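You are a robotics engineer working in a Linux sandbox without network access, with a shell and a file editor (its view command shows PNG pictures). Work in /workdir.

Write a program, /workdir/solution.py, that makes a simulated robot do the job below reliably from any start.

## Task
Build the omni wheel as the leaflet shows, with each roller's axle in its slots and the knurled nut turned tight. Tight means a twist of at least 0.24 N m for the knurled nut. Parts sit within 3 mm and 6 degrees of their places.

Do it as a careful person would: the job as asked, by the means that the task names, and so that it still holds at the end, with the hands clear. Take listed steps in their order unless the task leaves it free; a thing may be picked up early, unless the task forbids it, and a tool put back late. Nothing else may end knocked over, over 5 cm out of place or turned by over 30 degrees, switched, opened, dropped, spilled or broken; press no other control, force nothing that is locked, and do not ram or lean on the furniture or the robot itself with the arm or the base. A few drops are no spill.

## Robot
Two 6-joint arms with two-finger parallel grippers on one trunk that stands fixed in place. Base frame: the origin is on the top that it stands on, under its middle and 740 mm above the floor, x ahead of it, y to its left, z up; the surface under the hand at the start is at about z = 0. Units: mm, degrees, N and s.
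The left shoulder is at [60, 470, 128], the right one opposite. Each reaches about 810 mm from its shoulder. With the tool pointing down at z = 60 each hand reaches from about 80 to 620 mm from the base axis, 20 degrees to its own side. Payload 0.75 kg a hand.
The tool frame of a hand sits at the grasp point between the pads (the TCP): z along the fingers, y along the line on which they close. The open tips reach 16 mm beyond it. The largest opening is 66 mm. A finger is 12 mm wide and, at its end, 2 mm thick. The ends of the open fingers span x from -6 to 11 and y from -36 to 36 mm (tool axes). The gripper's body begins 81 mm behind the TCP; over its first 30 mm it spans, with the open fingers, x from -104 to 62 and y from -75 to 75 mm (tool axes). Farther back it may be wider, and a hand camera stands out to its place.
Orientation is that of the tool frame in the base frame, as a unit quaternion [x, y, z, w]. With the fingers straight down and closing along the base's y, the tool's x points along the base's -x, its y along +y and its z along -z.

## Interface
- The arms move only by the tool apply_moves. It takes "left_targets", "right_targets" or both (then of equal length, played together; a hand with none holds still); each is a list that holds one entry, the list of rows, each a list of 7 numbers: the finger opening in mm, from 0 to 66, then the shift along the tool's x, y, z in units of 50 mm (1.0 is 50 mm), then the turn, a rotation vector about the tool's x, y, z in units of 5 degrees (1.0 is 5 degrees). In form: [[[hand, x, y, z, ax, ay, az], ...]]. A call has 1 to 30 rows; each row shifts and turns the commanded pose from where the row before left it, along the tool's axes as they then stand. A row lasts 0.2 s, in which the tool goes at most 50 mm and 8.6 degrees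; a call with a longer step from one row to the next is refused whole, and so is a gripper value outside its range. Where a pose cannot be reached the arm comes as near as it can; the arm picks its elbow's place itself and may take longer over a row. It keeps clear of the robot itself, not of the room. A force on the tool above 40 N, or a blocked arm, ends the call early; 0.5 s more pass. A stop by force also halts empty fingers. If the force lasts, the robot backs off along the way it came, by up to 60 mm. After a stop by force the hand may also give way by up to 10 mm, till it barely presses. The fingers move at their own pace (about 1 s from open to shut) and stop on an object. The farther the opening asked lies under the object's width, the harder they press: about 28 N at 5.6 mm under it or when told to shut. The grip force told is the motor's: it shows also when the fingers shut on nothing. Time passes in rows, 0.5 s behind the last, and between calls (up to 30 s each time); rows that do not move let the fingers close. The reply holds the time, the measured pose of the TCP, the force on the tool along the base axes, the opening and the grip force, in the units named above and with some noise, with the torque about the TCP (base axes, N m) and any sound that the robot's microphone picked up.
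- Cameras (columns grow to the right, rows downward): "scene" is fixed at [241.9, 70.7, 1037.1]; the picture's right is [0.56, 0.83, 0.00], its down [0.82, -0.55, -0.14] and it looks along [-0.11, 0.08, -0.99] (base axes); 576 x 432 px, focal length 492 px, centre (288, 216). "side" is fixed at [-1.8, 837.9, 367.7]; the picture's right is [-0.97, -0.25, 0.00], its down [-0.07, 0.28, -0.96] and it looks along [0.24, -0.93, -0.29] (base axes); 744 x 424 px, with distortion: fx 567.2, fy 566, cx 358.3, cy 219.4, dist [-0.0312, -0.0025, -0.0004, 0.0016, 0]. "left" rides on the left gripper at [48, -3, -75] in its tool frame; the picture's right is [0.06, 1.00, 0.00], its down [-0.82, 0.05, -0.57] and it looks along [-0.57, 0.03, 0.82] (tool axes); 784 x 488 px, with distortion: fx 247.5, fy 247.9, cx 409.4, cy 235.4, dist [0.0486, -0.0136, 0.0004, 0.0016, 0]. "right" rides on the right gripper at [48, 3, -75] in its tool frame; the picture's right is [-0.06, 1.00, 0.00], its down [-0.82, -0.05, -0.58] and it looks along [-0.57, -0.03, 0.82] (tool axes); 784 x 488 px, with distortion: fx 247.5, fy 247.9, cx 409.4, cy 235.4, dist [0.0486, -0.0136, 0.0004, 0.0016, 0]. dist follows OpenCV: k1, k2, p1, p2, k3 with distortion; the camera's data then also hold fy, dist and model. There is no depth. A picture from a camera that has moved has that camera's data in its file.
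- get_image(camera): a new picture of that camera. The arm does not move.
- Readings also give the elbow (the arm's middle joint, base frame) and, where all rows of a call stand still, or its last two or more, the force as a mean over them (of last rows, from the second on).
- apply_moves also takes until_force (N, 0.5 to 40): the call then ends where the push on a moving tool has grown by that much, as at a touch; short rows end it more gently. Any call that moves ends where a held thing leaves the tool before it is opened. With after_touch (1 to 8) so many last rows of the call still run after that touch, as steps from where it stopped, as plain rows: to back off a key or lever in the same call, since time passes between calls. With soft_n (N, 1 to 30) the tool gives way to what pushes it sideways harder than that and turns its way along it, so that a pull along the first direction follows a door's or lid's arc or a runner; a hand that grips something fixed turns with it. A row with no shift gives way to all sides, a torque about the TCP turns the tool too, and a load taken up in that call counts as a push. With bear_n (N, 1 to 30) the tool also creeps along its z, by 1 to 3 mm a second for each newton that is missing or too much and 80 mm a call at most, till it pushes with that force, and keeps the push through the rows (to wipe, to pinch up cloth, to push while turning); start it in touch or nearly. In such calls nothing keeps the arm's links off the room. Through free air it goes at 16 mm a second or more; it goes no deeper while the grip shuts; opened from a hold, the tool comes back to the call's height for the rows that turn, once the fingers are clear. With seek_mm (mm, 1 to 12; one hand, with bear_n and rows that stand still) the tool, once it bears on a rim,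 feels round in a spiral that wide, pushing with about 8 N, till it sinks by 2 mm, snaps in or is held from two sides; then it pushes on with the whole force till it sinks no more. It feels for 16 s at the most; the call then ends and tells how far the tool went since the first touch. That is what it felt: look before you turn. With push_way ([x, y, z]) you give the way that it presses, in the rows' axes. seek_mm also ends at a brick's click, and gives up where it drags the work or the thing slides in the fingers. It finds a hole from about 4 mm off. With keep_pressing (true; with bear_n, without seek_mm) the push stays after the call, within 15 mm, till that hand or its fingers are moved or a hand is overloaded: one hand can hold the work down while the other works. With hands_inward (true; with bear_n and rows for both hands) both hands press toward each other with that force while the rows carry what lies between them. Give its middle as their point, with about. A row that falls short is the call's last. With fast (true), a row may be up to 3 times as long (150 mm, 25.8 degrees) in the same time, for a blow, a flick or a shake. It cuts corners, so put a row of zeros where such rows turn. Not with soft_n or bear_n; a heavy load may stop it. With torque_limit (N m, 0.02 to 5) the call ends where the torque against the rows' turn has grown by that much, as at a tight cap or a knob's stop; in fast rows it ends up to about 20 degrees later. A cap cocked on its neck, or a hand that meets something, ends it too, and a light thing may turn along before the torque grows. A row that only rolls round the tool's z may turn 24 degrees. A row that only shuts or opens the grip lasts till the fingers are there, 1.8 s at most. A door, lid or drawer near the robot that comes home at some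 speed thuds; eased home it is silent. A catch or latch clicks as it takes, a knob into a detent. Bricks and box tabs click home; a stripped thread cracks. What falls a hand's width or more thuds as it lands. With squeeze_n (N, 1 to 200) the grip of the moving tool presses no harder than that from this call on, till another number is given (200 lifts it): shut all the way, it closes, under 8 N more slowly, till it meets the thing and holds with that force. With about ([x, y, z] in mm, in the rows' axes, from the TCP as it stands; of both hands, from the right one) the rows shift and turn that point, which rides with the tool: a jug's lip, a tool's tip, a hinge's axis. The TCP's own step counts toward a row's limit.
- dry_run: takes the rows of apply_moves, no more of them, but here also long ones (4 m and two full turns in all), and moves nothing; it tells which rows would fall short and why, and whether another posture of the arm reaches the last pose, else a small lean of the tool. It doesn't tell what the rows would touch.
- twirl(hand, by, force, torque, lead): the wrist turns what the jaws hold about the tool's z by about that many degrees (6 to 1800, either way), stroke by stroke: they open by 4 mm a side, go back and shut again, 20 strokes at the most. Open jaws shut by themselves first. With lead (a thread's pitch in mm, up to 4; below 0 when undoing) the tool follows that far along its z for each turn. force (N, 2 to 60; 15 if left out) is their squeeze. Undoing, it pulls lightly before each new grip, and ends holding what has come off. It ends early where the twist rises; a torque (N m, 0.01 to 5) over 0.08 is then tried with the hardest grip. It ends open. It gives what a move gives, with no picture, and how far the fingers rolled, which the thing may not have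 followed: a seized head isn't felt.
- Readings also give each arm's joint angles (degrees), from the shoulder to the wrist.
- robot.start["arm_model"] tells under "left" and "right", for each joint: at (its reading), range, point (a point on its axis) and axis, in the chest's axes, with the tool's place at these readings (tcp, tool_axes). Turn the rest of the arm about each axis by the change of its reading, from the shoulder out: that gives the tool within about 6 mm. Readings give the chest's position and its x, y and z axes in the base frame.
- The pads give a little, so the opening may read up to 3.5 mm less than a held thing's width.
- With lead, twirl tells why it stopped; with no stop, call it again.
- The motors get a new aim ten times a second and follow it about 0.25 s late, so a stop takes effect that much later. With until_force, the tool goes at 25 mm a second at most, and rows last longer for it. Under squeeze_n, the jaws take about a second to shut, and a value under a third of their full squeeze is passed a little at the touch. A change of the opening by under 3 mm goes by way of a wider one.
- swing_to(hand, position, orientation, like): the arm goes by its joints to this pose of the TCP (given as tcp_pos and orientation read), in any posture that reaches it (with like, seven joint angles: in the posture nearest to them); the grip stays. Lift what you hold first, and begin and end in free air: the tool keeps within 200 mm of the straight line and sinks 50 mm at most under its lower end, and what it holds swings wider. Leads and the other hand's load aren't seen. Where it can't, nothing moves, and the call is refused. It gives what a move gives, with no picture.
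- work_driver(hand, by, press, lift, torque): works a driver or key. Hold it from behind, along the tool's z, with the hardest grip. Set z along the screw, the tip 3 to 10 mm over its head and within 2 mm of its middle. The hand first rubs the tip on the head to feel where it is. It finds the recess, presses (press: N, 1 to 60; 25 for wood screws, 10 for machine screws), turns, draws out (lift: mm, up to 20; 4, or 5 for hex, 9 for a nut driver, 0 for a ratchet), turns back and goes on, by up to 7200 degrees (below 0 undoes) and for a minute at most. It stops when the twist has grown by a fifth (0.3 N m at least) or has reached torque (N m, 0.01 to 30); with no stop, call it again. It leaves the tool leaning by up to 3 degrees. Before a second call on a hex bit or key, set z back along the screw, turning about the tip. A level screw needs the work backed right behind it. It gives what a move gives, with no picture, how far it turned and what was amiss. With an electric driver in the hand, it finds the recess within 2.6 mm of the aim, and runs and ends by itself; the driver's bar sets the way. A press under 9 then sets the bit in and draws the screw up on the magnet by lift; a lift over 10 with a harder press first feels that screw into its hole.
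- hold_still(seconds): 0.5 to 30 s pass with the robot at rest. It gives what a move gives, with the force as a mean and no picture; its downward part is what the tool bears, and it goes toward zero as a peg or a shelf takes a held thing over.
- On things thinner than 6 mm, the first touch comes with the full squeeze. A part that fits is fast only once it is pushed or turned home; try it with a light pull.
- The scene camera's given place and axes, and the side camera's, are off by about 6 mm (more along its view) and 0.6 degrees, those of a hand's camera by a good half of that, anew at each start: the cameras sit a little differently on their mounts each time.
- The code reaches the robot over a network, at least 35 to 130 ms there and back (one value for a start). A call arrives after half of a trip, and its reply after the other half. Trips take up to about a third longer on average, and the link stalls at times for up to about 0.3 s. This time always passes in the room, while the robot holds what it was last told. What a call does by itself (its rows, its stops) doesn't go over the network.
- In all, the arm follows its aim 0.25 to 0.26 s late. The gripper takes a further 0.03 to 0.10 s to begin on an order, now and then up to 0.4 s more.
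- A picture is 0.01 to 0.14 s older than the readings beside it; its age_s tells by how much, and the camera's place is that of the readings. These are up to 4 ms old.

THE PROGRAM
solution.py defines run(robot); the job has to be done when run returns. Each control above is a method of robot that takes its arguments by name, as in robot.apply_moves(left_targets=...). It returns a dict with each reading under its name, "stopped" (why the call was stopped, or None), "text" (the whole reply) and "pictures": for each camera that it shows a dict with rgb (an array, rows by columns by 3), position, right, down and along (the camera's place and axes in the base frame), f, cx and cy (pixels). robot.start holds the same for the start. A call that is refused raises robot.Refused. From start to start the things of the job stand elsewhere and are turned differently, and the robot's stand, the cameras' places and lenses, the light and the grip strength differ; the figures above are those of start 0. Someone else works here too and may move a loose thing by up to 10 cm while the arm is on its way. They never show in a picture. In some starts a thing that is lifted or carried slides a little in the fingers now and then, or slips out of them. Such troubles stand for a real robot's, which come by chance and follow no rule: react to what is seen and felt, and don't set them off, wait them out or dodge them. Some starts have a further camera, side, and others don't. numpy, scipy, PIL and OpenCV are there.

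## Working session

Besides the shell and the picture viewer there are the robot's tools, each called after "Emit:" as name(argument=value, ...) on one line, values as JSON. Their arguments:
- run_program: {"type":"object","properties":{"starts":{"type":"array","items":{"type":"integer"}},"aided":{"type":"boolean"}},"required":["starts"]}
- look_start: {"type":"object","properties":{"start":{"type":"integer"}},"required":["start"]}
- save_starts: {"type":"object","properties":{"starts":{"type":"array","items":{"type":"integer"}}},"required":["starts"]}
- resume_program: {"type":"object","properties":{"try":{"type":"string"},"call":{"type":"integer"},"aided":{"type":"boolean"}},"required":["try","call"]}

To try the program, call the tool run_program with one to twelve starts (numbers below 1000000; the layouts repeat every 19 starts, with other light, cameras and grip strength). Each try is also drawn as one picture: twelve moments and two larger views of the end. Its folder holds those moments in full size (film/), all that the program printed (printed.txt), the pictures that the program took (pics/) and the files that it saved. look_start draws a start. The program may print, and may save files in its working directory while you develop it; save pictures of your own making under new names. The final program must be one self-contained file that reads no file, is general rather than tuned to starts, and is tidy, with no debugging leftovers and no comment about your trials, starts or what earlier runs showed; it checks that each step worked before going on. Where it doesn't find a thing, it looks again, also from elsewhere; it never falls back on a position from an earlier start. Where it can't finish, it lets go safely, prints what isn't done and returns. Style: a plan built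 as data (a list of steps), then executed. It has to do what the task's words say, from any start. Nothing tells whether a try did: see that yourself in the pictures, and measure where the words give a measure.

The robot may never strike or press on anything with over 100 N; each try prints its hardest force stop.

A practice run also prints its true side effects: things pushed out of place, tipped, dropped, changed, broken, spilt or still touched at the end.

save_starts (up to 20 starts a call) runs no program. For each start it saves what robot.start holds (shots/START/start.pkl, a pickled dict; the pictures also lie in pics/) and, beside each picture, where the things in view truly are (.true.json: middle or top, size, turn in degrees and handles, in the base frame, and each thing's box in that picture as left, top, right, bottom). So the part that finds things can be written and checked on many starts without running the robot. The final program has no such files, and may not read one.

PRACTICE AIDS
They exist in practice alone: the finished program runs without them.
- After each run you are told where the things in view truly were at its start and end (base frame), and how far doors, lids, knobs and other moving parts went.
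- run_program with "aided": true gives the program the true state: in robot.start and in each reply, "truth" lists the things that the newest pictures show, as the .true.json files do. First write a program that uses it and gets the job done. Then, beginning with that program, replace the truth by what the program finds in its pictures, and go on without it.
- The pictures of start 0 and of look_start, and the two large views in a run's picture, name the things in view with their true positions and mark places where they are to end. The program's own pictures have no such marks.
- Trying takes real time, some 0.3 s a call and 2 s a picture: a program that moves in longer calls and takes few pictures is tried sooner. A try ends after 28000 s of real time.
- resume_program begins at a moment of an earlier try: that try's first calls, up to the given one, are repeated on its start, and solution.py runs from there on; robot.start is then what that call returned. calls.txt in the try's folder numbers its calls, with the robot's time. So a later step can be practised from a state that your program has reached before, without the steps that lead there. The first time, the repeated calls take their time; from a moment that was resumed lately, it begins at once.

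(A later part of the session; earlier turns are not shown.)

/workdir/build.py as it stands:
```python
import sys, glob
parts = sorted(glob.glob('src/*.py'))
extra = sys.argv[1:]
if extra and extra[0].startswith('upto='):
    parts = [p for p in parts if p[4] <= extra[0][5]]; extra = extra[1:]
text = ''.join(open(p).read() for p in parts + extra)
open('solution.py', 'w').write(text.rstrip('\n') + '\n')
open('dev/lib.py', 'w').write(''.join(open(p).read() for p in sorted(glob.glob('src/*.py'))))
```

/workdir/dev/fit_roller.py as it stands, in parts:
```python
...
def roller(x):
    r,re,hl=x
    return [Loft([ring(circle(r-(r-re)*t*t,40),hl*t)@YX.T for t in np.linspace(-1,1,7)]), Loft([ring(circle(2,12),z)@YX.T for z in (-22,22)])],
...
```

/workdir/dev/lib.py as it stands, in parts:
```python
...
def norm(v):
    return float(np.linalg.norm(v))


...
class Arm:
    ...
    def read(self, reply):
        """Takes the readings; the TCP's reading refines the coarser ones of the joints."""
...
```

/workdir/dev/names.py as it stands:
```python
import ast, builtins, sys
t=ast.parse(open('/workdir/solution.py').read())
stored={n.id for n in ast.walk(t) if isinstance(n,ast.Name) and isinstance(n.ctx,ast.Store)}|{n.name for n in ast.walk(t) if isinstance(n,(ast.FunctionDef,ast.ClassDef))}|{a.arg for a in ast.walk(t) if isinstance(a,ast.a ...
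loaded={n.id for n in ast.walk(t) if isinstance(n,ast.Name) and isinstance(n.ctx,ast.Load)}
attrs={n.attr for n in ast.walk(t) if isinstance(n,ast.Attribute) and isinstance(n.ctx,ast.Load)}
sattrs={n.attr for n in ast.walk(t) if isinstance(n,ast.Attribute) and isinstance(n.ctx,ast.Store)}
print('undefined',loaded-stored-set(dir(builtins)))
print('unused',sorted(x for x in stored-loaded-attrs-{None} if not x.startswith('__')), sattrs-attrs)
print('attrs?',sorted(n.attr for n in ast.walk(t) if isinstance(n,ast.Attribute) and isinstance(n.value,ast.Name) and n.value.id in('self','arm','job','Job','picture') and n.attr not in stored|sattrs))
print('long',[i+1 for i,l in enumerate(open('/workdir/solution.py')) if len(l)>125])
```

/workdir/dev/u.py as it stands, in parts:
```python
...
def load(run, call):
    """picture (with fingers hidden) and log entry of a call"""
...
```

```bash
cd /workdir; cat runs/040_start129/printed.txt; grep -n -B8 -A6 "Setback\|SETBACK\|!!" runs/040_start129/trace.txt | cut -c1-220 | head -120
```

```text
Setback (lay roller 4 in its slots): the roller is not where it was
Setback (lay roller 4 in its slots): the roller is not where it was
Setback (start the nut): stopped in row 6 (right hand): the held thing left the tool; the commanded pose is now the measured one
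The wheel is built and its nut is tight.
t=920 calls=546 cpu=56
207-157   278     set_grip 33.0 -> 33.3
208-160   282     fit blue fit((353.4 -11.7 -0.0 h39.8 t0.2),344,0.91)
209-160   282     seat True [ 1.1  0.4 -0.  -0.  -0.2  0.2] 56 0.84
210-160   282 add_roller
211-160   282   take left roller@(264.8 259.6 16.5 h28.1 t0.0)
212-160   282     approach left roller@(264.8 259.6 16.5 h28.1 t0.0)
213-161   286         move left to (264.5 256.6 94.0 h85.1 t0.0) miss [ 1.5  2.4 -2.6] roll 49
214-162   286         notice [holder@(305.3 229.9 0.0 h-0.3 t0.0) roller@(121.9 277.6 11.5 h152.9 t0.0)]
215:162   286       !! approach the roller is not where it was
216:162   286     !! take the roller is not where it was
217:162   286   !! add_roller the roller is not where it was
218-162   286 free_hands
219-162   286 survey
220-162   286   search lower hub
221-163   291         move left to (270.0 470.0 250.0 h180.0 t0.0) miss [ 2.5  0.3 -2.8] roll -0
222-164   291           fit blue fit((353.3 -11.8 -0.0 h40.2 t0.0),106,0.89)
223-164   291           fit orange fit((155.3 -130.7 -0.0 h38.8 t0.0),153,0.94)
--
264-188   337         descend ok
265-189   339         set_grip 33.1 -> 33.0
266-191   343   take right roller@(140.0 40.0 11.5 h153.2 t0.0)
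267-191   343     approach right roller@(140.0 40.0 11.5 h153.2 t0.0)
268-192   343       TEXT right hand would fall short: row 1 (row 1: the arm would meet the other arm; short by 131.0 mm and 34.0 degrees; no clear posture reaches the last pose from here; it does with the tool turned by 
269-193   348         move left to (270.0 470.0 250.0 h180.0 t0.0) miss [ 2.9  0.5 -3.2] roll 0
270-194   354         move right to (137.3 41.4 87.5 h-26.8 t0.0) miss [0.3 3.8 2.8] roll -72
271-195   354         notice []
272:195   354       !! approach the roller is not where it was
273:195   354     !! take the roller is not where it was
274:195   354   !! add_roller the roller is not where it was
275-195   354 free_hands
276-195   354 survey
277-195   354   search lower hub
278-196   360         move right to (270.0 -470.0 250.0 h180.0 t0.0) miss [ 4.5 -0.7 -5. ] roll -0
279-197   360           fit blue fit((353.4 -11.8 -0.0 h40.1 t0.0),107,0.91)
280-197   360           fit orange fit((155.4 -130.7 -0.0 h38.8 t0.0),154,0.95)
--
512-381   661         nudge h25.0 miss [-0.1 -0.2  0.2  1.5 -0.4 -0.2] F[2.9 1.4 3.7]
513-382   662         nudge h20.0 miss [ 0.1  0.7 -0.3  1.6 -0.4 -0.1] F[2.2 1.  4.7]
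514-383   663         nudge h13.0 miss [-0.1  0.4  0.1  1.6 -0.3 -0.1] F[2.4 0.7 3.9]
515-384   665         nudge h6.0 miss [-0.1 -0.1  0.6  1.6 -0.4 -0.2] F[2.  1.8 3.8]
516-385   666         nudge h0.0 miss [-0.  -0.2 -0.1  1.6 -0.3 -0.2] F[1.6 1.6 4.8]
517-385   666       descend ok
518-386   668       set_grip 26.5 -> 32.0
519-388   672     STOPPED stopped in row 6 (right hand): the held thing left the tool; the commanded pose is now the measured one
520:388   672     !! take stopped in row 6 (right hand): the held thing left the tool; the commanded pose is now the measured one
521:388   672   !! start_nut stopped in row 6 (right hand): the held thing left the tool; the commanded pose is now the measured one
522-388   672 free_hands
523-388   672 survey
524-388   672   search lower hub
525-389   677         move right to (270.0 -470.0 250.0 h180.0 t0.0) miss [ 4.9 -1.6 -6.1] roll -0
526-390   677           fit orange fit((350.6 -16.4 16.0 h38.3 t0.0),42,0.56)
527-390   677         notice [holder@(304.0 226.2 0.0 h-0.1 t0.0) nut@(377.7 -281.7 0.0 h0.0 t0.0) lower hub@(350.6 -16.4 0.0 h38.3 t0.0)]
```

```bash
cd /workdir; awk '$2>=365 && $2<=480' runs/040_start122/trace.txt | cut -c1-190 | grep -v "seat " | head -100; echo; sed -n 223,275p runs/040_start129/trace.txt | cut -c1-220
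```

```text
238   366           nudge h9.0 miss [ 0.1  0.6  0.4  0.2  0.2 -0.1] F[ 0.1 -1.6  3.1]
239   367           nudge h4.0 miss [-0.  -0.3  0.4  0.1  0.2 -0.1] F[ 0.3 -1.7  2. ]
240   368           nudge h0.0 miss [ 0.  -0.1 -0.6  0.2  0.2 -0. ] F[ 1.8 -0.6  3.4]
240   368         descend ok
241   369         set_grip 33.2 -> 33.1
243   373   take right roller@(180.0 40.0 11.5 h14.8 t0.0)
243   373     approach right roller@(180.0 40.0 11.5 h14.8 t0.0)
244   378         move left to (270.0 470.0 250.0 h180.0 t0.0) miss [ 5.5 -0.5 -3.5] roll -0
245   383         move right to (182.9 40.8 87.5 h-165.2 t0.0) miss [-0.9 -2.8  0.8] roll 62
246   383           fit blue fit((248.7 -58.6 -0.5 h1.6 t0.6),129,0.95)
246   383         notice [roller@(178.9 35.9 11.5 h14.2 t0.0) lower hub@(248.7 -58.6 0.0 h1.6 t0.0)]
246   383       = [roller@(178.9 35.9 11.5 h14.2 t0.0) hold(0.0,(181.8 36.6 19.5 h-165.8 t0.0),37,23)]
247   386       lower h38.0 miss [-0.7 -0.9 -1.7  1.1  0.4  0.2] F[1.3 3.8 4.1]
248   387         nudge h31.0 miss [ 0.3 -0.2 -0.   1.1  0.4  0. ] F[1.2 4.5 4.1]
249   389         nudge h25.0 miss [ 0.7 -0.2  0.8  1.1  0.4 -0. ] F[0.4 3.6 3.6]
250   390         nudge h20.0 miss [ 0.1  0.4 -0.   1.1  0.4  0. ] F[0.2 2.3 3.8]
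251   391         nudge h13.0 miss [ 0.2  0.5 -0.2  1.1  0.4 -0. ] F[1.2 3.5 3.7]
252   393         nudge h6.0 miss [ 0.3 -0.2  0.9  1.1  0.4  0. ] F[0.6 2.6 2.5]
253   394         nudge h0.0 miss [ 0.2  0.2 -0.6  1.1  0.4  0. ] F[0.7 3.6 3.4]
253   394       descend ok
254   396       set_grip 15.5 -> 20.9
257   400       see_load (1.7 -0.0 9.7 h-179.6 t3.3) pitch -3.1
258   405     move right to (221.8 -103.5 76.6 h-28.0 t3.3) miss [ 1.7  0.3 -4.6] roll -86
259   405     see_load (1.8 -0.1 9.8 h-179.7 t3.8) pitch -3.6
259   405     fit blue fit((248.1 -58.3 0.1 h1.7 t0.5),272,0.86)
260   407     lower h30.0 miss [ 0.6  0.3 -2.9  0.6 -0.6 -0.1] F[2.2 2.  4.7]
261   407     see_load (1.8 -0.1 9.8 h-179.5 t4.3) pitch -4.1
261   407     fit blue fit((248.2 -58.3 0.3 h1.7 t0.5),306,0.92)
262   409       nudge h24.0 miss [-0.2  0.8  0.8  0.5 -1.   0. ] F[0.5 1.6 4.2]
263   410       nudge h19.0 miss [-0.3  0.5 -0.3  0.5 -1.1  0.1] F[0.6 2.2 3.3]
264   411       nudge h15.0 miss [-0.3 -0.1 -0.4  0.5 -1.1  0. ] F[1.1 1.3 3.6]
265   412       nudge h11.0 miss [-0.3  0.2  0.2  0.7 -1.1  0. ] F[1.  1.8 3.1]
266   413       nudge h7.5 miss [-0.1  0.2  0.4  0.8 -1.   0. ] F[1.7 2.5 4.6]
267   414       nudge h3.5 miss [-0.3 -0.2 -0.5  0.8 -1.   0. ] F[1.  2.7 2.7]
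268   415       nudge h0.3 miss [ 0.2  0.1 -0.4  0.8 -1.   0. ] F[-0.3  1.4  5.4]
268   415     descend ok
269   417     set_grip 33.0 -> 33.1
272   421     fit blue fit((248.3 -58.1 -0.2 h1.8 t0.6),326,0.89)
272   421 add_roller
272   421   take left roller@(47.7 229.1 16.5 h58.8 t0.0)
272   421     approach left roller@(47.7 229.1 16.5 h58.8 t0.0)
273   427         move right to (270.0 -470.0 250.0 h180.0 t0.0) miss [ 5.6 -0.5 -4.8] roll -0
275   436         move left to (45.3 227.0 96.5 h58.8 t0.0) miss [-1.2  0.4  0.6] roll 28
276   436         notice [holder@(97.5 198.3 0.0 h3.7 t0.0) roller@(50.8 227.1 19.1 h59.0 t0.1)]
277   438         move left to (50.0 224.3 95.1 h74.0 t0.1) miss [ 0.5 -0.8  0.8] roll 13
278   438         notice [holder@(97.3 198.1 0.0 h3.7 t0.0) roller@(50.6 226.8 18.7 h59.1 t0.7)]
278   438       = [roller@(50.6 226.8 18.7 h59.1 t0.7) hold(2.8,(49.7 223.8 26.6 h74.1 t0.7),31,23)]
279   441       lower h38.0 miss [-0.4  0.1  1.   0.1 -1.5 -0.6] F[-1.3 -2.3  3.7]
280   442         nudge h31.0 miss [-0.3  0.6 -0.6  0.2 -1.4 -0.3] F[-0.1 -0.6  4.4]
281   444         nudge h25.0 miss [-0.7 -0.1 -0.4  0.1 -1.5 -0.1] F[ 0.7 -0.7  3.8]
282   445         nudge h20.0 miss [ 0.  -0.4  0.5  0.2 -1.4 -0.1] F[-0.9  0.   4.5]
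283   446         nudge h13.0 miss [ 0.2 -0.3  0.4  0.2 -1.4 -0.1] F[-0.8 -1.   4.3]
284   448         nudge h6.0 miss [-0.7 -0.1 -0.1  0.2 -1.4 -0.2] F[-0.3 -1.   4.4]
285   449         nudge h0.0 miss [-0.8  0.1 -0.5  0.2 -1.4 -0.2] F[-0.2 -0.8  4.4]
285   449       descend ok
286   450       set_grip 15.5 -> 24.1
289   454       see_load (3.5 0.1 7.7 h14.5 t1.3) pitch -1.2
289   454   lay_aside left [right]
291   454     put_down left (120.0 40.0 11.5 h-30.5 t0.0)
292   459         move left to (116.9 41.0 87.3 h-16.0 t1.3) miss [-0.1 -1.6  3. ] roll 113
293   459         see_load (3.4 0.0 7.7 h14.6 t1.1) pitch -0.9
294   461         lower h16.0 miss [ 1.  -0.2  1.1 -0.3 -0.1 -0.2] F[-0.3 -2.1  3.3]
295   462           nudge h9.0 miss [ 1.   0.1  0.8 -0.3 -0.1 -0.2] F[ 0.2 -1.4  3.4]
296   464           nudge h4.0 miss [ 0.7 -0.2 -0.1 -0.3 -0.1 -0.2] F[ 1.1 -2.   3.4]
297   465           nudge h0.0 miss [ 0.7 -0.2 -0.2 -0.3 -0.1 -0.3] F[ 1.3 -2.4  4.2]
297   465         descend ok
298   466         set_grip 35.8 -> 35.6
300   470   take right roller@(120.0 40.0 11.5 h-30.5 t0.0)
300   470     approach right roller@(120.0 40.0 11.5 h-30.5 t0.0)
301   470       TEXT right hand would fall short: row 1 (row 1: the arm would meet the other arm; short by 115.0 mm and 6.0 degrees; no clear posture reaches the last pose from here; it does
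302   470       TEXT right hand would fall short: row 1 (row 1: the arm would meet the other arm; short by 116.0 mm and 30.0 degrees; no clear posture reaches the last pose from here; it doe
304   477         move left to (270.0 470.0 250.0 h180.0 t0.0) miss [ 6.4 -0.4 -2.6] roll -1

164   291           fit orange fit((155.3 -130.7 -0.0 h38.8 t0.0),153,0.94)
164   291         notice [holder@(303.9 226.1 0.0 h0.0 t0.0) upper hub@(155.3 -130.7 0.0 h38.8 t0.0) roller@(121.4 272.9 11.5 h-25.8 t0.0) roller@(373.9 339.3 11.5 h25.6 t0.0) nut@(390.9 -276.8 0.0 h0.0 t0.0) lower hub@(
164   291       overlook leaflet (492.0 -46.0 0.0 h1.5 t0.0) bin [476. 426.]
164   291 inspect
165   298     move right to (350.6 -16.0 105.0 h-122.6 t0.0) miss [0.9 0.9 2.7] roll -0
166   298     fit blue fit((353.4 -12.2 -0.3 h39.7 t0.7),270,0.77)
166   298     seat True [ 0.3 -0.2  0.5  0.   0.   0.1] 30 0.68
166   298     seat True [ 0.1 -0.9 -0.8 -0.  -1.6  0.3] 35 0.74
166   298     seat True [ 0.4  0.3 -0.7 -0.  -1.5  0.2] 45 0.75
166   298     seat False [ 0.7 -0.7 -1.7  0.  -0.5 -0.5] 11 0.16
166   298     seat False [ 0.3  1.3 -0.1 -0.  -0.9 -0. ] 9 0.15
166   298     seat False [0. 0. 0. 0. 0. 0.] 0 0.00
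166   298       fit blue fit((353.4 -12.2 -0.3 h39.7 t0.7),274,0.77)
166   298     notice [lower hub@(353.4 -12.2 0.0 h39.7 t0.0)]
166   298   = {0, 1, 2} False None
166   298 add_roller
166   298   take left roller@(121.4 272.9 11.5 h-25.8 t0.0)
166   298     approach left roller@(121.4 272.9 11.5 h-25.8 t0.0)
167   305         move right to (270.0 -470.0 250.0 h180.0 t0.0) miss [ 3.6  0.2 -4.5] roll -0
168   309         move left to (141.7 263.1 84.1 h154.2 t15.0) miss [-1.7  2.2 -0.7] roll -43
169   309         notice [roller@(121.1 278.7 11.5 h153.0 t0.0) roller@(256.8 264.4 21.7 h15.9 t3.2)]
169   309       = [roller@(121.1 278.7 11.5 h153.0 t0.0) hold(4.0,(125.5 276.4 18.5 h153.0 t15.0),37,23)]
170   313       move left to (141.2 268.4 84.1 h153.0 t15.0) miss [-1.1  2.4 -3. ] roll -41
171   315       lower h38.0 miss [-0.7  2.5  0.5  0.2 -1.3 -0.2] F[1.6 0.2 3.7]
172   316         nudge h31.0 miss [-1.2  0.7  0.2  0.1 -1.4  0.2] F[ 1.8 -0.9  5.3]
173   317         nudge h25.0 miss [-0.6  0.5  0.1 -0.  -1.4  0.4] F[ 1.1 -0.2  4.1]
174   318         nudge h20.0 miss [ 0.  -0.1  0.2  0.1 -1.5  0.4] F[ 0.4 -0.3  4.4]
175   320         nudge h13.0 miss [ 0.5  0.2 -0.1  0.1 -1.6 -0. ] F[ 0.8 -0.3  4.2]
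176   321         nudge h6.0 miss [ 0.2 -0.2 -0.4  0.1 -1.5 -0.2] F[ 1.1 -0.5  5.8]
177   323         nudge h0.0 miss [ 0.1  0.1 -0.2  0.1 -1.5 -0.1] F[1.  0.  4.2]
177   323       descend ok
178   324       set_grip 15.5 -> 21.1
181   328       see_load (2.6 -0.0 8.9 h-0.0 t13.1) pitch 13.1
181   328   lay_aside left [right]
182   328     put_down left (140.0 40.0 11.5 h153.2 t0.0)
183   332         move left to (144.1 38.0 87.6 h153.1 t13.1) miss [-0.5  3.5  4.4] roll -52
184   332         see_load (2.6 -0.0 8.9 h-0.1 t13.0) pitch 13.0
185   334         lower h16.0 miss [-1.   3.3  2.6 -0.2 -0.4  0.2] F[ 0.4 -1.8  2.6]
186   335           nudge h9.0 miss [-0.   1.  -0.3  0.  -0.8  0.4] F[ 0.6 -1.9  2.7]
187   336           nudge h4.0 miss [-0.2  0.4  0.6 -0.1 -0.7  0.3] F[0.3 1.  3. ]
188   337           nudge h0.0 miss [-0.2 -0.  -0.4  0.  -0.7 -0.1] F[ 1.4 -1.9  3.5]
188   337         descend ok
189   339         set_grip 33.1 -> 33.0
191   343   take right roller@(140.0 40.0 11.5 h153.2 t0.0)
191   343     approach right roller@(140.0 40.0 11.5 h153.2 t0.0)
192   343       TEXT right hand would fall short: row 1 (row 1: the arm would meet the other arm; short by 131.0 mm and 34.0 degrees; no clear posture reaches the last pose from here; it does with the tool turned by [9.0
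193   348         move left to (270.0 470.0 250.0 h180.0 t0.0) miss [ 2.9  0.5 -3.2] roll 0
194   354         move right to (137.3 41.4 87.5 h-26.8 t0.0) miss [0.3 3.8 2.8] roll -72
195   354         notice []
195   354       !! approach the roller is not where it was
195   354     !! take the roller is not where it was
195   354   !! add_roller the roller is not where it was
195   354 free_hands
```

```bash
cd /workdir; cat src/f_bench.py
```

```text
# ---------------------------------------------------------------------------- the bench

PARKED = (0.0, 210.0, 250.0, 0.0, 0.0, 0.0)
# Radius and roll of the hand; rolled round, its camera looks back at the arm's foot.
SEARCH_VIEWS = [(DRAWN_IN, 0), (420, 0), (DRAWN_IN, 150)]


class Bench:
    """What lies where on the table, and how the arms get about, pick up and put down in it."""

    def __init__(self, robot):
        self.robot = robot
        self.arms = left, right = Arm(robot, "left"), Arm(robot, "right")
        left.partner, right.partner = right, left
        self.leaflet, self.bin, self.scene_error = None, [], np.zeros(3)
        self.parts, self.empty_places, self.failed_holds = [], [], []
        self.seated, self.covered, self.nut_height = set(), False, None
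        self.inspected, self.wariness = False, 1.0

    # ------------------------------------------------------------------------ what is where

    def known(self, kind):
        return [part for part in self.parts if part.kind is kind]

    def forget(self, parts):
        self.empty_places += [part.pose for part in parts]
        self.parts = [part for part in self.parts if part not in parts]

    @property
    def hub(self):
        """The lower hub's pose."""
        return next((part.pose for part in self.known(A_LOWER_HUB)), None)

    @hub.setter
    def hub(self, T):
        part = Part(A_LOWER_HUB, flat(T if self.hub is None else like(T, self.hub)))
        self.parts = [other for other in self.parts if other.kind is not A_LOWER_HUB] + [part]

    def fixtures(self):
        leaflet = [] if self.leaflet is None else [placed(LEAFLET_BALLS, self.leaflet)]
        return np.vstack([ROBOT_BALLS, WALL_BALLS, *leaflet, *(rod((x, y, 15), (x, y, 115), 18) for x, y in self.bin)])

    def obstacles(self, *but):
        """All that stands on the table, but for these parts and kinds of parts."""
        parts = [part for part in self.parts if part not in but and part.kind not in but]
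        if any(part.kind is A_LOWER_HUB for part in parts):
            parts += [Part(A_ROLLER, self.hub @ slot(k)) for k in self.seated]
            parts += [Part(AN_UPPER_HUB, self.hub @ shift(z=UPPER_SEAT))] if self.covered else []
            parts += [Part(A_NUT, self.hub @ shift(z=self.nut_height))] if self.nut_height else []
        return np.vstack([self.fixtures()] + [placed(part.kind.balls, part.pose) for part in parts])

    def nearest(self, T):
        return min(self.arms, key=lambda arm: to_polar(arm.side, T)[1])

    # ------------------------------------------------------------------------ looking

    def notice(self, picture, middle, reach):
        """Brings the parts within reach of middle up to date; returns those that the picture shows."""
        if self.leaflet is not None:
            picture.hide(LEAFLET, self.leaflet, 2)
        where = picture, middle, reach
        hub = None if self.covered else find_hub(picture, A_LOWER_HUB.shape, middle, reach)
        if not hub and len(self.seated) == 6 and not self.inspected:
            hub = find_hub(picture, WHEEL, middle, reach, UPPER_SEAT)
        if hub:
            moved = self.inspected and apart(hub.pose, self.hub) > 10
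            self.hub = hub.pose
            if moved:
                raise Setback("the lower hub is not where it was")
        holder = find_holder(*where)
        fits = [(A_HOLDER, holder)]
        if not self.covered:
            fits.append((AN_UPPER_HUB, find_hub(picture, UPPER_HUB, middle, reach)
                         or find_hub(picture, UPPER_HUB, middle, reach, UPPER_SEAT)))
            fits += [(A_ROLLER, fit) for fit in find_rollers(*where) if self.may_be_loose_roller(picture, fit)]
        if not self.nut_height:
            fits.append((A_NUT, find_nut(*where)))
        holder = next((found.pose for found in (holder, *self.known(A_HOLDER)) if found), None)
        seen = [Part(kind, lying(kind, fit.pose, picture.camera[:3, 3], holder)) for kind, fit in fits if fit]
        # The nut looks the same from both sides; which is its top is known only from before.
        for new, old in itertools.product(seen, self.known(A_NUT)):
            if new.kind is A_NUT and new.pose[:3, 2] @ old.pose[:3, 2] < -0.5:
                new.pose = new.pose @ NUT_TURNED_OVER

        def outdated(part):
            if part.kind is not A_ROLLER:
                return any(new.kind is part.kind for new in seen)
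            in_view = picture.at(carry(part.pose, floor_grid((0, 0), 20, 0, 10)), "light")[0].all()
            return (in_view and norm(part.pose[:2, 3] - middle) < reach
                    or any(new.kind is A_ROLLER and apart(new.pose, part.pose) < 18 for new in seen))

        self.parts = seen + [part for part in self.parts if not outdated(part)]
        return seen + (self.known(A_LOWER_HUB) if hub else [])

    def may_be_loose_roller(self, picture, fit):
        """Sorts out the rollers in their slots, and dark patches on the robot or beyond the arms' reach."""
        place, fixtures = fit.pose[:3, 3], self.fixtures()
        distance = norm(place - picture.camera[:3, 3])
        if distance > 250 and (fit.share < 0.5 + 0.22 * self.wariness
                               or light_round(picture, fit.pose) < (0.75 if distance > 600 else 0.5) * self.wariness
                               or any(apart(fit.pose, T) < 20 for T in self.empty_places)):
            return False
        if self.hub is not None and any(apart(fit.pose, self.hub @ slot(k)) < 16 for k in self.seated):
            return False
        return (place[0] > -160 and 110 < to_polar(self.nearest(fit.pose).side, fit.pose)[1] < 660
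                and (np.linalg.norm(fixtures[:, :3] - place, axis=1) - fixtures[:, 3]).min() > 0)

    def overlook(self):
        """Parks both arms and takes in the whole table with the scene camera."""
        for arm in self.arms:
            self.park(arm)
        picture = Picture(self.robot.get_image(camera="scene")["pictures"]["scene"])
        picture.camera = shift(*self.scene_error) @ picture.camera
        for arm in self.arms:
            if arm.load:
                picture.hide(arm.load.shape, arm.pose @ arm.held, 8)
        leaflet = find_leaflet(picture)
        self.leaflet = self.leaflet if leaflet is None else leaflet
        self.bin = find_bin(picture) or find_bin(self.arms[0].look())
        return self.notice(picture, TABLE_MIDDLE, TABLE_REACH)

    def search(self, kind):
        """Looks for a part: with the scene camera, then with the hands' cameras from all over the table."""
        seen = self.overlook()
        for (radius, roll), arm, swing in itertools.product(SEARCH_VIEWS, self.arms, (15, 50, 80, 110)):
            if any(part.kind is kind for part in seen) and (self.leaflet is not None or radius > DRAWN_IN):
                return
            T = from_polar(arm.side, (SIGN[arm.side] * swing, radius, 230, 0, 0, roll))
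            if reaches(arm.side, T) and clearance(T, WIDE, self.obstacles()) >= 25:
                self.travel(arm, T)
                picture = arm.look()
                if self.leaflet is None:
                    self.leaflet = find_leaflet(picture)
                seen += self.notice(picture, carry(T, (-50, 0, 0))[:2], 190)
        if not any(part.kind is kind for part in seen):
            self.empty_places, self.wariness = [], 0.6 * self.wariness
            raise Setback("no %s is to be seen" % kind.name)

    def viewpoint(self, arm, T, roll, height, ahead=0.0, aside=0.0, room=15.0):
        """A pose from which the hand's camera looks at T: as asked, else moved in, out or up."""
        swing, radius = to_polar(arm.side, T)[:2]
        obstacles = self.obstacles()
        changes = itertools.product((0, 35, 70), range(-140, 260, 20))
        for lift, pull in sorted(changes, key=lambda change: np.abs(change).sum()):
            view = from_polar(arm.side, (swing, radius - pull, height + lift, 0, 0, roll)) @ shift(ahead, aside)
            if reaches(arm.side, view, 3) and clearance(view, WIDE, obstacles, arm.load) >= room:
                return view
        raise Setback("the %s hand cannot get a view" % arm.side)

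    def see_load(self, arm, picture):
        """Finds where the part sits in the fingers, as it may have slid, and hides it from further fits."""
        best, before = Fit(None), arm.pose @ arm.held
        turns = [ry(0), ry(12), ry(-12), rz(12), rz(-12)]
        for (x, z), turn in itertools.product(((0, 0), (0, 4), (4, 2), (-4, 2)), turns):
            guess = arm.pose @ pose(turn, (x, 0, z)) @ arm.held
            fit = fit_shape(picture, arm.load.shape, guess, arm.load.play, (8, 5, 3, 2), before)
            best = fit if fit.count > 1.15 * best.count else best
            if best.good(30, 0.85):
                break
        if not best.good(25, 0.55):
            raise Setback("the %s is not to be seen in the fingers" % arm.load.name)
        arm.held = inv(arm.pose) @ best.pose
        picture.hide(arm.load.shape, best.pose, 2)

    # ------------------------------------------------------------------------ moving

    def move(self, arm, goal):
        """Takes the hand to a pose by a clear way."""
        obstacles = self.obstacles()
        for _ in range(3):
            if not arm.in_step():
                arm.resume()
            legs = route(arm.side, arm.pose, goal, lambda T: clearance(T, arm.grip, obstacles, arm.load))
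            arm.follow([arm.joints(T) for poses in legs for T in poses] or [arm.q], rest=1)
            if arm.in_step():
                return
        raise Setback("the %s arm does not follow" % arm.side)

    def travel(self, arm, goal):
        """Moves one hand once the other is out of the way."""
        self.park(arm.partner)
        self.move(arm, goal)

    def draw_up(self, arm):
        """Draws a hand that is down among the parts back along its fingers."""
        short = (110 if arm.load else 80) - arm.pose[2, 3]
        if short > 0:
            arm.back_off(25, max(short - 25, 1))

    def is_parked(self, arm):
        return norm(arm.pose[:3, 3] - from_polar(arm.side, PARKED)[:3, 3]) < 30

    def park(self, arm):
        """As long as the leaflet's place is unknown, the hand is first drawn in."""
        if self.is_parked(arm):
            return
        if self.leaflet is None:
            swing = to_polar(arm.side, arm.pose)[0]
            self.move(arm, from_polar(arm.side, (swing, drawn_in(swing), *PARKED[2:5], arm.roll)))
        self.move(arm, from_polar(arm.side, PARKED))

    # ------------------------------------------------------------------------ picking up and putting down

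    def best_hold(self, arm, part, obstacles, limit=np.inf):
        """The cheapest hold on a part, as a pose in the room, that the arm reaches with room for the hand."""
        obstacles = obstacles[np.linalg.norm(obstacles[:, :2] - part.pose[:2, 3], axis=1) - obstacles[:, 3] < 300]
        best, floor = None, part.kind.shape.lowest(part.pose) + part.kind.floor
        for hold in part.kind.holds:
            if hold.cost >= limit:
                break
            tool = part.pose @ hold.tool
            hover = tool @ shift(z=-HOVER)
            if not (tool[2, 2] < 0 and tilt(tool) < STEEPEST and lowest_tip(tool, hold.opening) >= floor
                    and reaches(arm.side, hover) and reaches(arm.side, tool)):
                continue
            gap = min(clearance(hover, WIDE, obstacles),
                      *(clearance(tool @ shift(z=-back), hold.opening, obstacles) for back in (0, 8, 20, 40)))
            cost = (hold.cost + 1.5 * max(0.0, 4 - gap) + abs(inverse(arm.side, tool)[5] - arm.q[5]) / 400
                    + sum(max(0.0, 4 - turn_between(tool, T) / 10) for T in self.failed_holds if apart(tool, T) < 12))
            if gap > -2.5 and cost < limit and arm.is_let_go_to(tool):
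                best, limit = hold._replace(cost=cost, tool=tool), cost
        return best

    def likely_hold(self, arm, part):
        """A hold for a part whose neighbours may only be roughly known."""
        hold = self.best_hold(arm, part, self.obstacles(part))
        if hold:
            return hold
        hold = self.best_hold(arm, part, self.fixtures())
        return hold and hold._replace(cost=hold.cost + 20)

    @contextmanager
    def trying(self, hold):
        """A hold that ends in a setback costs more from then on."""
        self.failed_holds.append(hold.tool)
        yield
        self.failed_holds.pop()

    def hover(self, arm, hold):
        arm.grip = WIDE
        with self.trying(hold):
            self.travel(arm, hold.tool @ shift(z=-HOVER))

    def approach(self, arm, part):
        """Hovers over a part and sees it and its neighbours afresh; returns it with the hold to take."""
        hold = self.likely_hold(arm, part)
        for look in range(3):
            if not hold:
                break
            self.hover(arm, hold)
            seen = self.notice(arm.look(), part.pose[:2, 3], 120)
            near = [new for new in seen if new.kind is part.kind and apart(new.pose, part.pose) < 30]
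            if near:
                part = min(near, key=lambda new: apart(new.pose, part.pose))
            elif look == 0:
                self.failed_holds.append(hold.tool)
                self.forget([part])
                raise Setback("the %s is not where it was" % part.kind.name)
            elif part not in self.parts:
                self.parts.append(part)
            before, hold = hold.tool, self.best_hold(arm, part, self.obstacles(part))
            if hold and apart(hold.tool, before) < 12 and turn_between(hold.tool, before) < 12:
                break
        if not hold:
            raise Setback("the %s hand has no room to grip the %s" % (arm.side, part.kind.name))
        return part, hold

    def take(self, arm, part, lift=HOVER):
        """Picks up a part and sees how it sits in the fingers."""
        part, hold = self.approach(arm, part)

        def above(height):
            return hold.tool @ shift(z=-height)

        with self.trying(hold):
            for _ in range(3):
                if norm(arm.miss(hold.tool)[:2]) > 4 or turn_between(arm.pose, hold.tool) > 1.5:
                    self.hover(arm, hold)
                arm.grip = hold.opening
                arm.lower(above, 38)
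                if arm.descend(above, (31, 25, 20, 13, 6, 0), 20, (hold.opening - hold.width) / 2 - 0.5):
                    break
                if arm.lost or arm.miss(hold.tool)[2] > -17:
                    raise Setback("the fingers do not get down to the %s" % part.kind.name)
                arm.back_off(25, 20)
            else:
                raise Setback("the fingers do not get round the %s" % part.kind.name)
            if not arm.set_grip(hold.width - 7.5, hold.width):
                raise Setback("the fingers did not close on the %s" % part.kind.name)
            arm.load, arm.held = part.kind, squared(inv(arm.pose) @ part.pose, part.kind)
            self.parts.remove(part)
            arm.back_off(min(lift, 25), max(lift - 25, 1))
            if not arm.grips(hold.width):
                raise Setback("the %s has slipped out" % arm.load.name)
            self.see_load(arm, arm.look())

    def put_down(self, arm, T, lift=HOVER):
        """Lays the part in the hand on the table at the pose T."""
        def above(height):
            return shift(z=height) @ setting_down(arm, T)

        self.travel(arm, above(lift))
        self.see_load_if_visible(arm)
        arm.lower(above, 16)
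        arm.descend(above, (9, 4, 0))
        part = Part(arm.load, above(0) @ arm.held)
        arm.let_go(12)
        self.parts.append(part)
        arm.back_off(25, HOVER - 25)
        return part

    def see_load_if_visible(self, arm):
        with suppress(Setback):
            self.see_load(arm, arm.look())

    def lay_aside(self, arm, takers, *reserved):
        """Lays the part in the hand on a free spot where one of these arms gets a plain hold on it."""
        kind, obstacles = arm.load, np.vstack([self.obstacles(), *reserved])
        low = obstacles[obstacles[:, 2] - obstacles[:, 3] < 50]
        spots = [spot for spot in floor_grid(TABLE_MIDDLE, 320, kind.rest, 20).reshape(-1, 3) if 80 < spot[0] < 450
                 and any(norm(spot[:2] - shoulder(taker.side)[:2]) < 530 for taker in takers)]
        for spot in sorted(spots, key=lambda spot: norm(spot[:2] - arm.pose[:2, 3])):
            if (np.linalg.norm(low[:, :2] - spot[:2], axis=1) - low[:, 3]).min() < kind.bulk[0] + 25:
                continue
            for turn in sorted(range(-150, 181, 30), key=abs):
                T = pose(rz(heading(arm.pose @ arm.held) + turn), spot)
                way = [shift(z=height) @ setting_down(arm, T) for height in (0, HOVER)]
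                if (all(reaches(arm.side, tool, 3) and clearance(tool, WIDE, obstacles) > 10 for tool in way)
                        and any(self.best_hold(taker, Part(kind, T), obstacles, 1.0) for taker in takers)):
                    return self.put_down(arm, T)
        raise Setback("there is no free spot for the %s" % kind.name)

    def fetch(self, kind, fitters):
        """Gets a part of this kind into the hand of one of these arms, by way of the table if need be.

        Parts that lie in the way at the hub come first, then those that only one arm can take.
        """
        if not self.known(kind):
            self.search(kind)
        choices = []
        for part in self.known(kind):
            costs = {arm: hold.cost for arm in self.arms for hold in [self.likely_hold(arm, part)] if hold}
            plain = [arm for arm, cost in costs.items() if cost < PLAIN]
            distance = apart(part.pose, self.hub)
            for arm, cost in costs.items():
                rank = (distance > 100, not (arm in plain and arm in fitters), len(plain),
                        round(cost / PLAIN) - (arm in fitters), self.is_parked(arm), distance)
                choices.append((rank, arm, part))
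        if not choices or not fitters:
            self.forget(self.known(kind))
            raise Setback("no %s is within reach" % kind.name)
        _, arm, part = min(choices, key=lambda choice: choice[0])
        self.take(arm, part)
        if arm not in fitters:
            part = self.lay_aside(arm, fitters)
            arm = arm.partner
            self.take(arm, part)
        return arm


def squared(held, kind):
    """How closing fingers set a part that lay so in the tool's frame: in their middle, a roller square to them."""
    if kind is A_ROLLER and abs(wrap(heading(held), 90)) < 20:
        held = pose(rz(-wrap(heading(held), 90)) @ held[:3, :3], held[:3, 3])
    return shift(y=-carry(held, kind.shape.middle)[1]) @ held


def setting_down(arm, T):
    """The tool's pose that lays its load at T, or, if the hand cannot lean so far, sets it on its edge to tip over."""
    way = (T @ inv(arm.held))[:3, 2]
    excess = math.degrees(math.acos(np.clip(-way[2], -1, 1))) - STEEPEST
    if excess > 0:
        axis = np.cross(UP, way)
        T = pose(Rotation.from_rotvec(excess * axis / norm(axis), degrees=True).as_matrix() @ T[:3, :3], T[:3, 3])
        T[2, 3] -= arm.load.shape.lowest(T)
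    return T @ inv(arm.held)
```

```bash
cd /workdir; cat dev/debug.py | head -80; python3 - <<'E'
import pickle
L=pickle.load(open('runs/040_start122/log.pkl','rb'))
print(type(L), len(L))
print(type(L[0]) if isinstance(L,list) else L.keys())
E
```

```text
# ============================================================================ DEBUG (not in the final file)
import pickle, time, traceback
np.set_printoptions(precision=1, suppress=True, linewidth=200)
DBG = {"n": 0, "t": 0.0, "truth": None, "log": [], "depth": 0, "job": None, "stack": []}
TRACE = open("trace.txt", "w")

def say(*a):
    TRACE.write("%3d %5.0f %s%s\n" % (DBG["n"], DBG["t"], "  " * DBG["depth"], " ".join(str(x) for x in a))); TRACE.flush()

class Proxy:
    def __init__(self, robot):
        self._r, self.start, self.Refused = robot, robot.start, robot.Refused
    def __getattr__(self, name):
        f = getattr(self._r, name)
        def g(**k):
            r = f(**k); DBG["n"] += 1
            DBG["t"] = r.get("t", DBG["t"])
            if r.get("truth"): DBG["truth"] = r["truth"]
            if r.get("stopped"): say("STOPPED", r["stopped"])
            for line in r.get("text", "").split("\n"):
                if "sound" in line or "heard" in line or "short" in line: say("TEXT", line)
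            if name == "get_image" and k["camera"] == "scene": DBG["log"].append((DBG["n"], "scene", list(DBG["stack"]), None, None, None, r.get("truth")))
            return r
        return g

def brief(x):
    if isinstance(x, Arm): return x.side
    if isinstance(x, Kind): return x.name
    if isinstance(x, Part): return "%s@%s" % (x.kind.name, brief(x.pose))
    if isinstance(x, Hold): return "hold(%.1f,%s,%d,%d)" % (x.cost, brief(x.tool), x.opening, x.width)
    if isinstance(x, Fit): return "fit(%s,%d,%.2f)" % (brief(x.pose), x.count, x.share)
    if isinstance(x, np.ndarray) and x.shape == (4, 4): return "(%.1f %.1f %.1f h%.1f t%.1f)" % (*x[:3, 3], heading(x), tilt(x))
    if isinstance(x, np.ndarray) and x.size > 12: return "arr"
    if isinstance(x, (list, tuple)): return "[" + " ".join(brief(y) for y in x) + "]"
    if isinstance(x, float): return "%.2f" % x
    if isinstance(x, (Picture, Shape)): return ""
    return str(x)

def traced(cls, name, after=None, quiet=False):
    f = getattr(cls, name)
    def g(self, *a, **k):
        if not quiet: say(name, *[brief(x) for x in a])
        DBG["depth"] += 1; DBG["stack"].append(name)
        try:
            r = f(self, *a, **k)
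            if after: say(name if quiet else "=", after(self, r, *a))
            return r
        except Setback as e:
            say("!!", name, e); raise
        finally:
            DBG["depth"] -= 1; DBG["stack"].pop()
    setattr(cls, name, g)
    return g

def true(name):
    return [(t["centre"], t["yaw"], t["tilt"]) for t in DBG["truth"] or [] if t["name"] == name]

_look = Arm.look
def look(self):
    p = _look(self)
    job = DBG["job"]
    DBG["log"].append((DBG["n"], self.side, list(DBG["stack"]), self.pose, self.mount, self.opening, DBG["truth"],
                       dict(hub=job.hub, held=self.held, load=self.load and self.load.name, seated=set(job.seated), nut=job.nut_height, q=self.q, leaflet=job.leaflet)))
    return p
Arm.look = look
_init = Job.__init__
def init(self, robot):
    _init(self, robot); DBG["job"] = self
Job.__init__ = init

_fit_near, _seated, _fit_shape = fit_near, is_seated_roller, fit_shape
def fit_near(picture, shape, guess, doubt, slack):
    f = _fit_near(picture, shape, guess, doubt, slack)
    if shape.colour in ("blue", "orange"): say("  fit", shape.colour, brief(f))
    return f
def is_seated_roller(picture, seat):
    f = fit_shape(picture, ROLLER, seat, (2, 2, 3, 0.01, 4, 4), (5, 4, 3, 2)); r = _seated(picture, seat)
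    say("  seat", r, to_six(inv(seat) @ f.pose), f.count, "%.2f" % f.share)
<class 'list'> 91
<class 'tuple'>
```

```bash
cd /workdir; python3 - <<'E'
import pickle
L=pickle.load(open('runs/040_start122/log.pkl','rb'))
last=None
for e in L:
    tr=e[6]
    if not tr: continue
    h=[(t['centre'],t['yaw'],t['tilt']) for t in tr if t['name']=='roller holder']
    if h and h!=last:
        print(e[0],e[1],e[2],h); last=h
E
awk '$1>=225 && $1<=236' runs/040_start122/trace.txt | cut -c1-190 | head -40
```

```text
7 scene ['survey', 'search', 'overlook'] [([91.0, 197.0, 10.0], -86.0, 0)]
289 left ['add_roller', 'take'] [([71.0, 198.0, 10.0], -86.0, 0)]
225   346         nudge h31.0 miss [-0.2  0.3  0.   0.5 -0.4  0.2] F[1.8 0.  3.5]
226   347         nudge h25.0 miss [ 0.1  1.   0.4  0.5 -0.4  0.1] F[0.9 0.  3.7]
227   348         nudge h20.0 miss [-0.3 -0.   0.4  0.6 -0.4  0.2] F[ 2.1 -1.   4. ]
228   350         nudge h13.0 miss [ 0.2  0.3 -0.   0.5 -0.4  0.1] F[ 1.6 -0.2  3.9]
229   351         nudge h6.0 miss [ 0.3  0.4 -0.5  0.6 -0.4  0.1] F[ 2.  -1.1  4.8]
230   352         nudge h0.0 miss [ 0.2 -0.1  0.2  0.7 -0.6  0. ] F[ 1.2 -0.7  3.9]
230   352       descend ok
231   354       set_grip 15.5 -> 21.2
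234   358       see_load (2.1 -0.0 7.2 h179.7 t1.2) pitch 1.0
234   358   lay_aside left [right]
234   358     put_down left (180.0 40.0 11.5 h14.8 t0.0)
235   362         move left to (181.9 40.6 86.7 h-165.5 t1.2) miss [-0.4  2.   2.1] roll -89
236   362         see_load (2.1 -0.0 7.2 h179.8 t1.4) pitch 1.2
```

```bash
cd /workdir; ls runs/040_start122/pics | grep -E "^(27[0-9]|28[0-9]|29[0-3])" | grep png; sed -n 276,292p runs/040_start122/calls.txt | cut -c1-200; ls runs/040_start122/film
```

```text
271_left.png
282_right.png
276 435.6 s get_image
277 438.2 s apply_moves
278 438.3 s get_image
279 440.8 s apply_moves
280 442.1 s apply_moves
281 443.5 s apply_moves
282 444.7 s apply_moves
283 446.1 s apply_moves
284 447.5 s apply_moves
285 448.9 s apply_moves
286 449.9 s apply_moves
287 452.2 s apply_moves
288 454.0 s apply_moves
289 454.1 s get_image
290 454.3 s dry_run
291 454.4 s dry_run
292 458.6 s apply_moves
00_0s.png
01_36s.png
02_68s.png
03_106s.png
04_150s.png
05_192s.png
06_271s.png
07_340s.png
08_466s.png
09_643s.png
10_717s.png
11_826s.png
```

```bash
cd /workdir; ls runs/040_start122/pics | grep png | tr '\n' ' '; grep -n get_image runs/040_start122/calls.txt | awk '{print NR": "$0}' | sed -n 40,60p
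```

```text
000_left.png 000_right.png 000_scene.png 000_side.png 009_scene.png 011_left.png 014_left.png 018_right.png 020_right.png 025_left.png 027_left.png 030_left.png 032_left.png 035_left.png 037_left.png 043_right.png 045_right.png 048_right.png 050_right.png 053_right.png 055_right.png 058_scene.png 061_right.png 070_left.png 084_left.png 086_left.png 088_left.png 101_left.png 109_left.png 121_left.png 125_left.png 127_left.png 139_left.png 147_left.png 159_left.png 161_left.png 163_left.png 175_left.png 187_right.png 205_right.png 208_right.png 222_right.png 236_right.png 238_right.png 240_right.png 252_right.png 256_left.png 268_left.png 271_left.png 282_right.png 294_right.png 296_right.png 298_right.png 310_right.png 314_left.png 316_left.png 328_left.png 332_left.png 346_right.png 360_right.png 362_right.png 364_right.png 376_right.png 378_right.png 380_right.png 392_right.png 394_right.png 397_right.png 413_right.png 422_right.png 437_right.png 439_right.png 449_right.png 460_right.png 462_right.png 464_right.png 475_right.png 477_right.png 484_right.png 490_right.png 492_right.png 499_right.png 501_right.png 508_right.png 514_right.png 516_right.png 523_right.png 525_right.png 532_right.png 538_right.png 540_right.png 546_right.png 549_right.png 556_right.png 580_right.png 40: 206:206 316.3 s get_image
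41: 208:208 318.2 s get_image
42: 219:219 332.0 s get_image
43: 222:222 340.2 s get_image
44: 234:234 358.1 s get_image
45: 236:236 361.6 s get_image
46: 246:246 382.9 s get_image
47: 257:257 399.6 s get_image
48: 259:259 404.7 s get_image
49: 261:261 406.9 s get_image
50: 272:272 421.2 s get_image
51: 276:276 435.6 s get_image
52: 278:278 438.3 s get_image
53: 289:289 454.1 s get_image
54: 293:293 458.6 s get_image
55: 306:306 483.3 s get_image
56: 319:319 500.0 s get_image
57: 321:321 506.4 s get_image
58: 323:323 508.3 s get_image
59: 334:334 522.0 s get_image
60: 336:336 524.9 s get_image
```

```bash
cd /workdir; python3 - <<'E'
from PIL import Image
ims=[Image.open('runs/040_start122/pics/%s.png'%n).convert('RGB') for n in ('316_left','328_left')]
w,h=ims[0].size
o=Image.new('RGB',(w*2,h))
for i,m in enumerate(ims): o.paste(m,(i*w,0))
o.save('/tmp/v122.png')
E
```

```text
(no output)
```

View /tmp/v122.png

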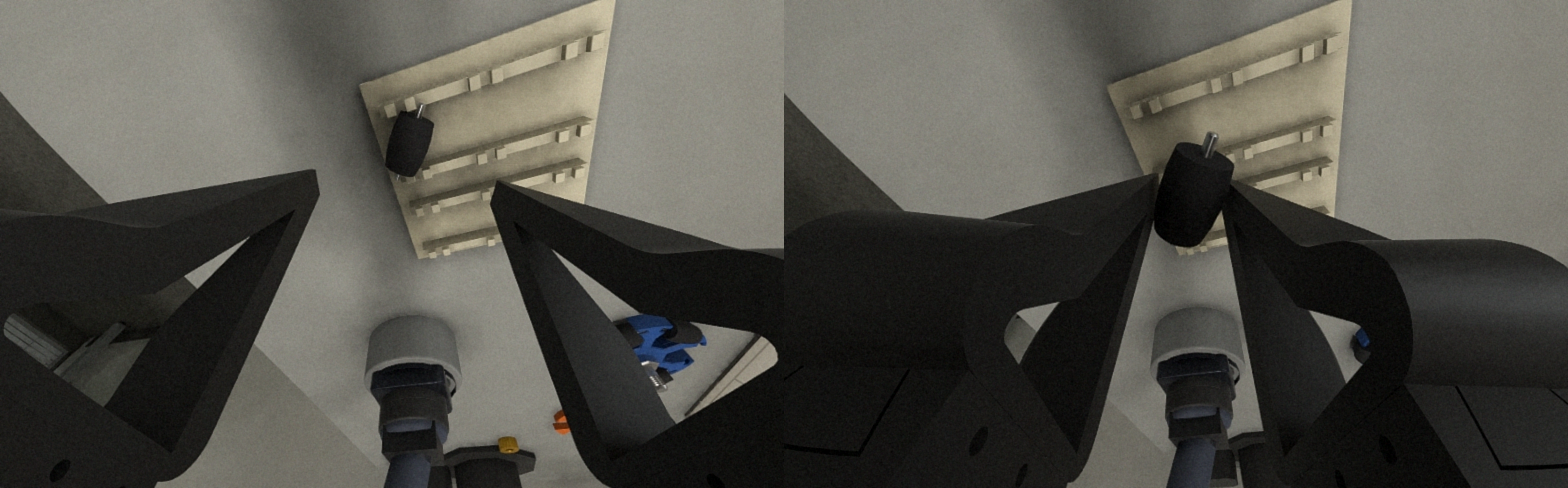

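```bash
cd /workdir; python3 - <<'E'
import pickle,glob,re,numpy as np
for d in sorted(glob.glob('runs/0[234]*_start*')):
    try: L=pickle.load(open(d+'/log.pkl','rb')); tr=open(d+'/trace.txt').read()
    except Exception as e: continue
    n=len(re.findall(r'take \w+ roller@\([-\d.]+ [-\d.]+ (?:1[5-9]|2\d)\.',tr))
    H=[]
    try:
        for e in L:
            for t in e[6] or []:
                if t['name']=='roller holder': H.append((t['centre'],t['yaw']))
    except Exception: continue
    if not H: continue
    dx=np.linalg.norm(np.subtract(H[-1][0],H[0][0])); dy=H[-1][1]-H[0][1]
    if n or dx>2: print(d, 'high picks',n,'holder moved %.0f mm %.0f deg'%(dx,dy))
E
```

```text
runs/024_start0 high picks 2 holder moved 0 mm 0 deg
runs/027_start39 high picks 3 holder moved 4 mm -2 deg
runs/027_start40 high picks 3 holder moved 0 mm 0 deg
runs/027_start43 high picks 1 holder moved 0 mm 0 deg
runs/027_start46 high picks 0 holder moved 20 mm 0 deg
runs/027_start48 high picks 0 holder moved 13 mm -2 deg
runs/027_start52 high picks 1 holder moved 0 mm 0 deg
runs/027_start53 high picks 1 holder moved 1 mm -1 deg
runs/027_start55 high picks 10 holder moved 0 mm 0 deg
runs/032_start59 high picks 1 holder moved 0 mm 0 deg
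runs/032_start64 high picks 1 holder moved 0 mm 0 deg
runs/032_start65 high picks 1 holder moved 18 mm 1 deg
runs/032_start66 high picks 1 holder moved 0 mm 0 deg
runs/032_start68 high picks 1 holder moved 0 mm 0 deg
runs/032_start72 high picks 3 holder moved 0 mm 0 deg
runs/032_start73 high picks 2 holder moved 0 mm 0 deg
runs/032_start74 high picks 1 holder moved 0 mm 0 deg
runs/034_start77 high picks 1 holder moved 0 mm 0 deg
runs/034_start79 high picks 1 holder moved 0 mm 0 deg
runs/035_start76 high picks 1 holder moved 0 mm 0 deg
runs/035_start77 high picks 2 holder moved 2 mm -3 deg
runs/035_start78 high picks 2 holder moved 0 mm 0 deg
runs/035_start79 high picks 2 holder moved 0 mm 0 deg
runs/035_start84 high picks 1 holder moved 25 mm -1 deg
runs/035_start85 high picks 1 holder moved 0 mm 0 deg
runs/035_start86 high picks 2 holder moved 0 mm 0 deg
runs/036_start88 high picks 2 holder moved 0 mm 0 deg
runs/036_start91 high picks 1 holder moved 0 mm 0 deg
runs/036_start92 high picks 1 holder moved 0 mm 0 deg
runs/036_start93 high picks 3 holder moved 0 mm 0 deg
runs/036_start96 high picks 2 holder moved 5 mm -3 deg
runs/036_start97 high picks 3 holder moved 0 mm 0 deg
runs/036_start98 high picks 2 holder moved 0 mm 0 deg
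runs/036_start99 high picks 1 holder moved 0 mm 0 deg
runs/040_start122 high picks 1 holder moved 20 mm 0 deg
runs/040_start123 high picks 1 holder moved 0 mm 0 deg
runs/040_start124 high picks 1 holder moved 0 mm 0 deg
runs/040_start126 high picks 1 holder moved 0 mm 0 deg
runs/040_start129 high picks 2 holder moved 0 mm 0 deg
```

```bash
cd /workdir; python3 build.py; python3 dev/names.py 2>&1 | tail -3; grep -n "DEBUG\|pickle\|open(\|truth\|TRACE" solution.py; wc solution.py; mkdir -p /tmp/mk; cd /tmp/mk; timeout 500 python3 /workdir/dev/mock.py 0 3 /workdir/solution.py 2>&1 | tail -12
```

```text
unused ['_', 'run'] set()
attrs? []
long []
 2064 11965 97883 solution.py
ok 3 of 3
```

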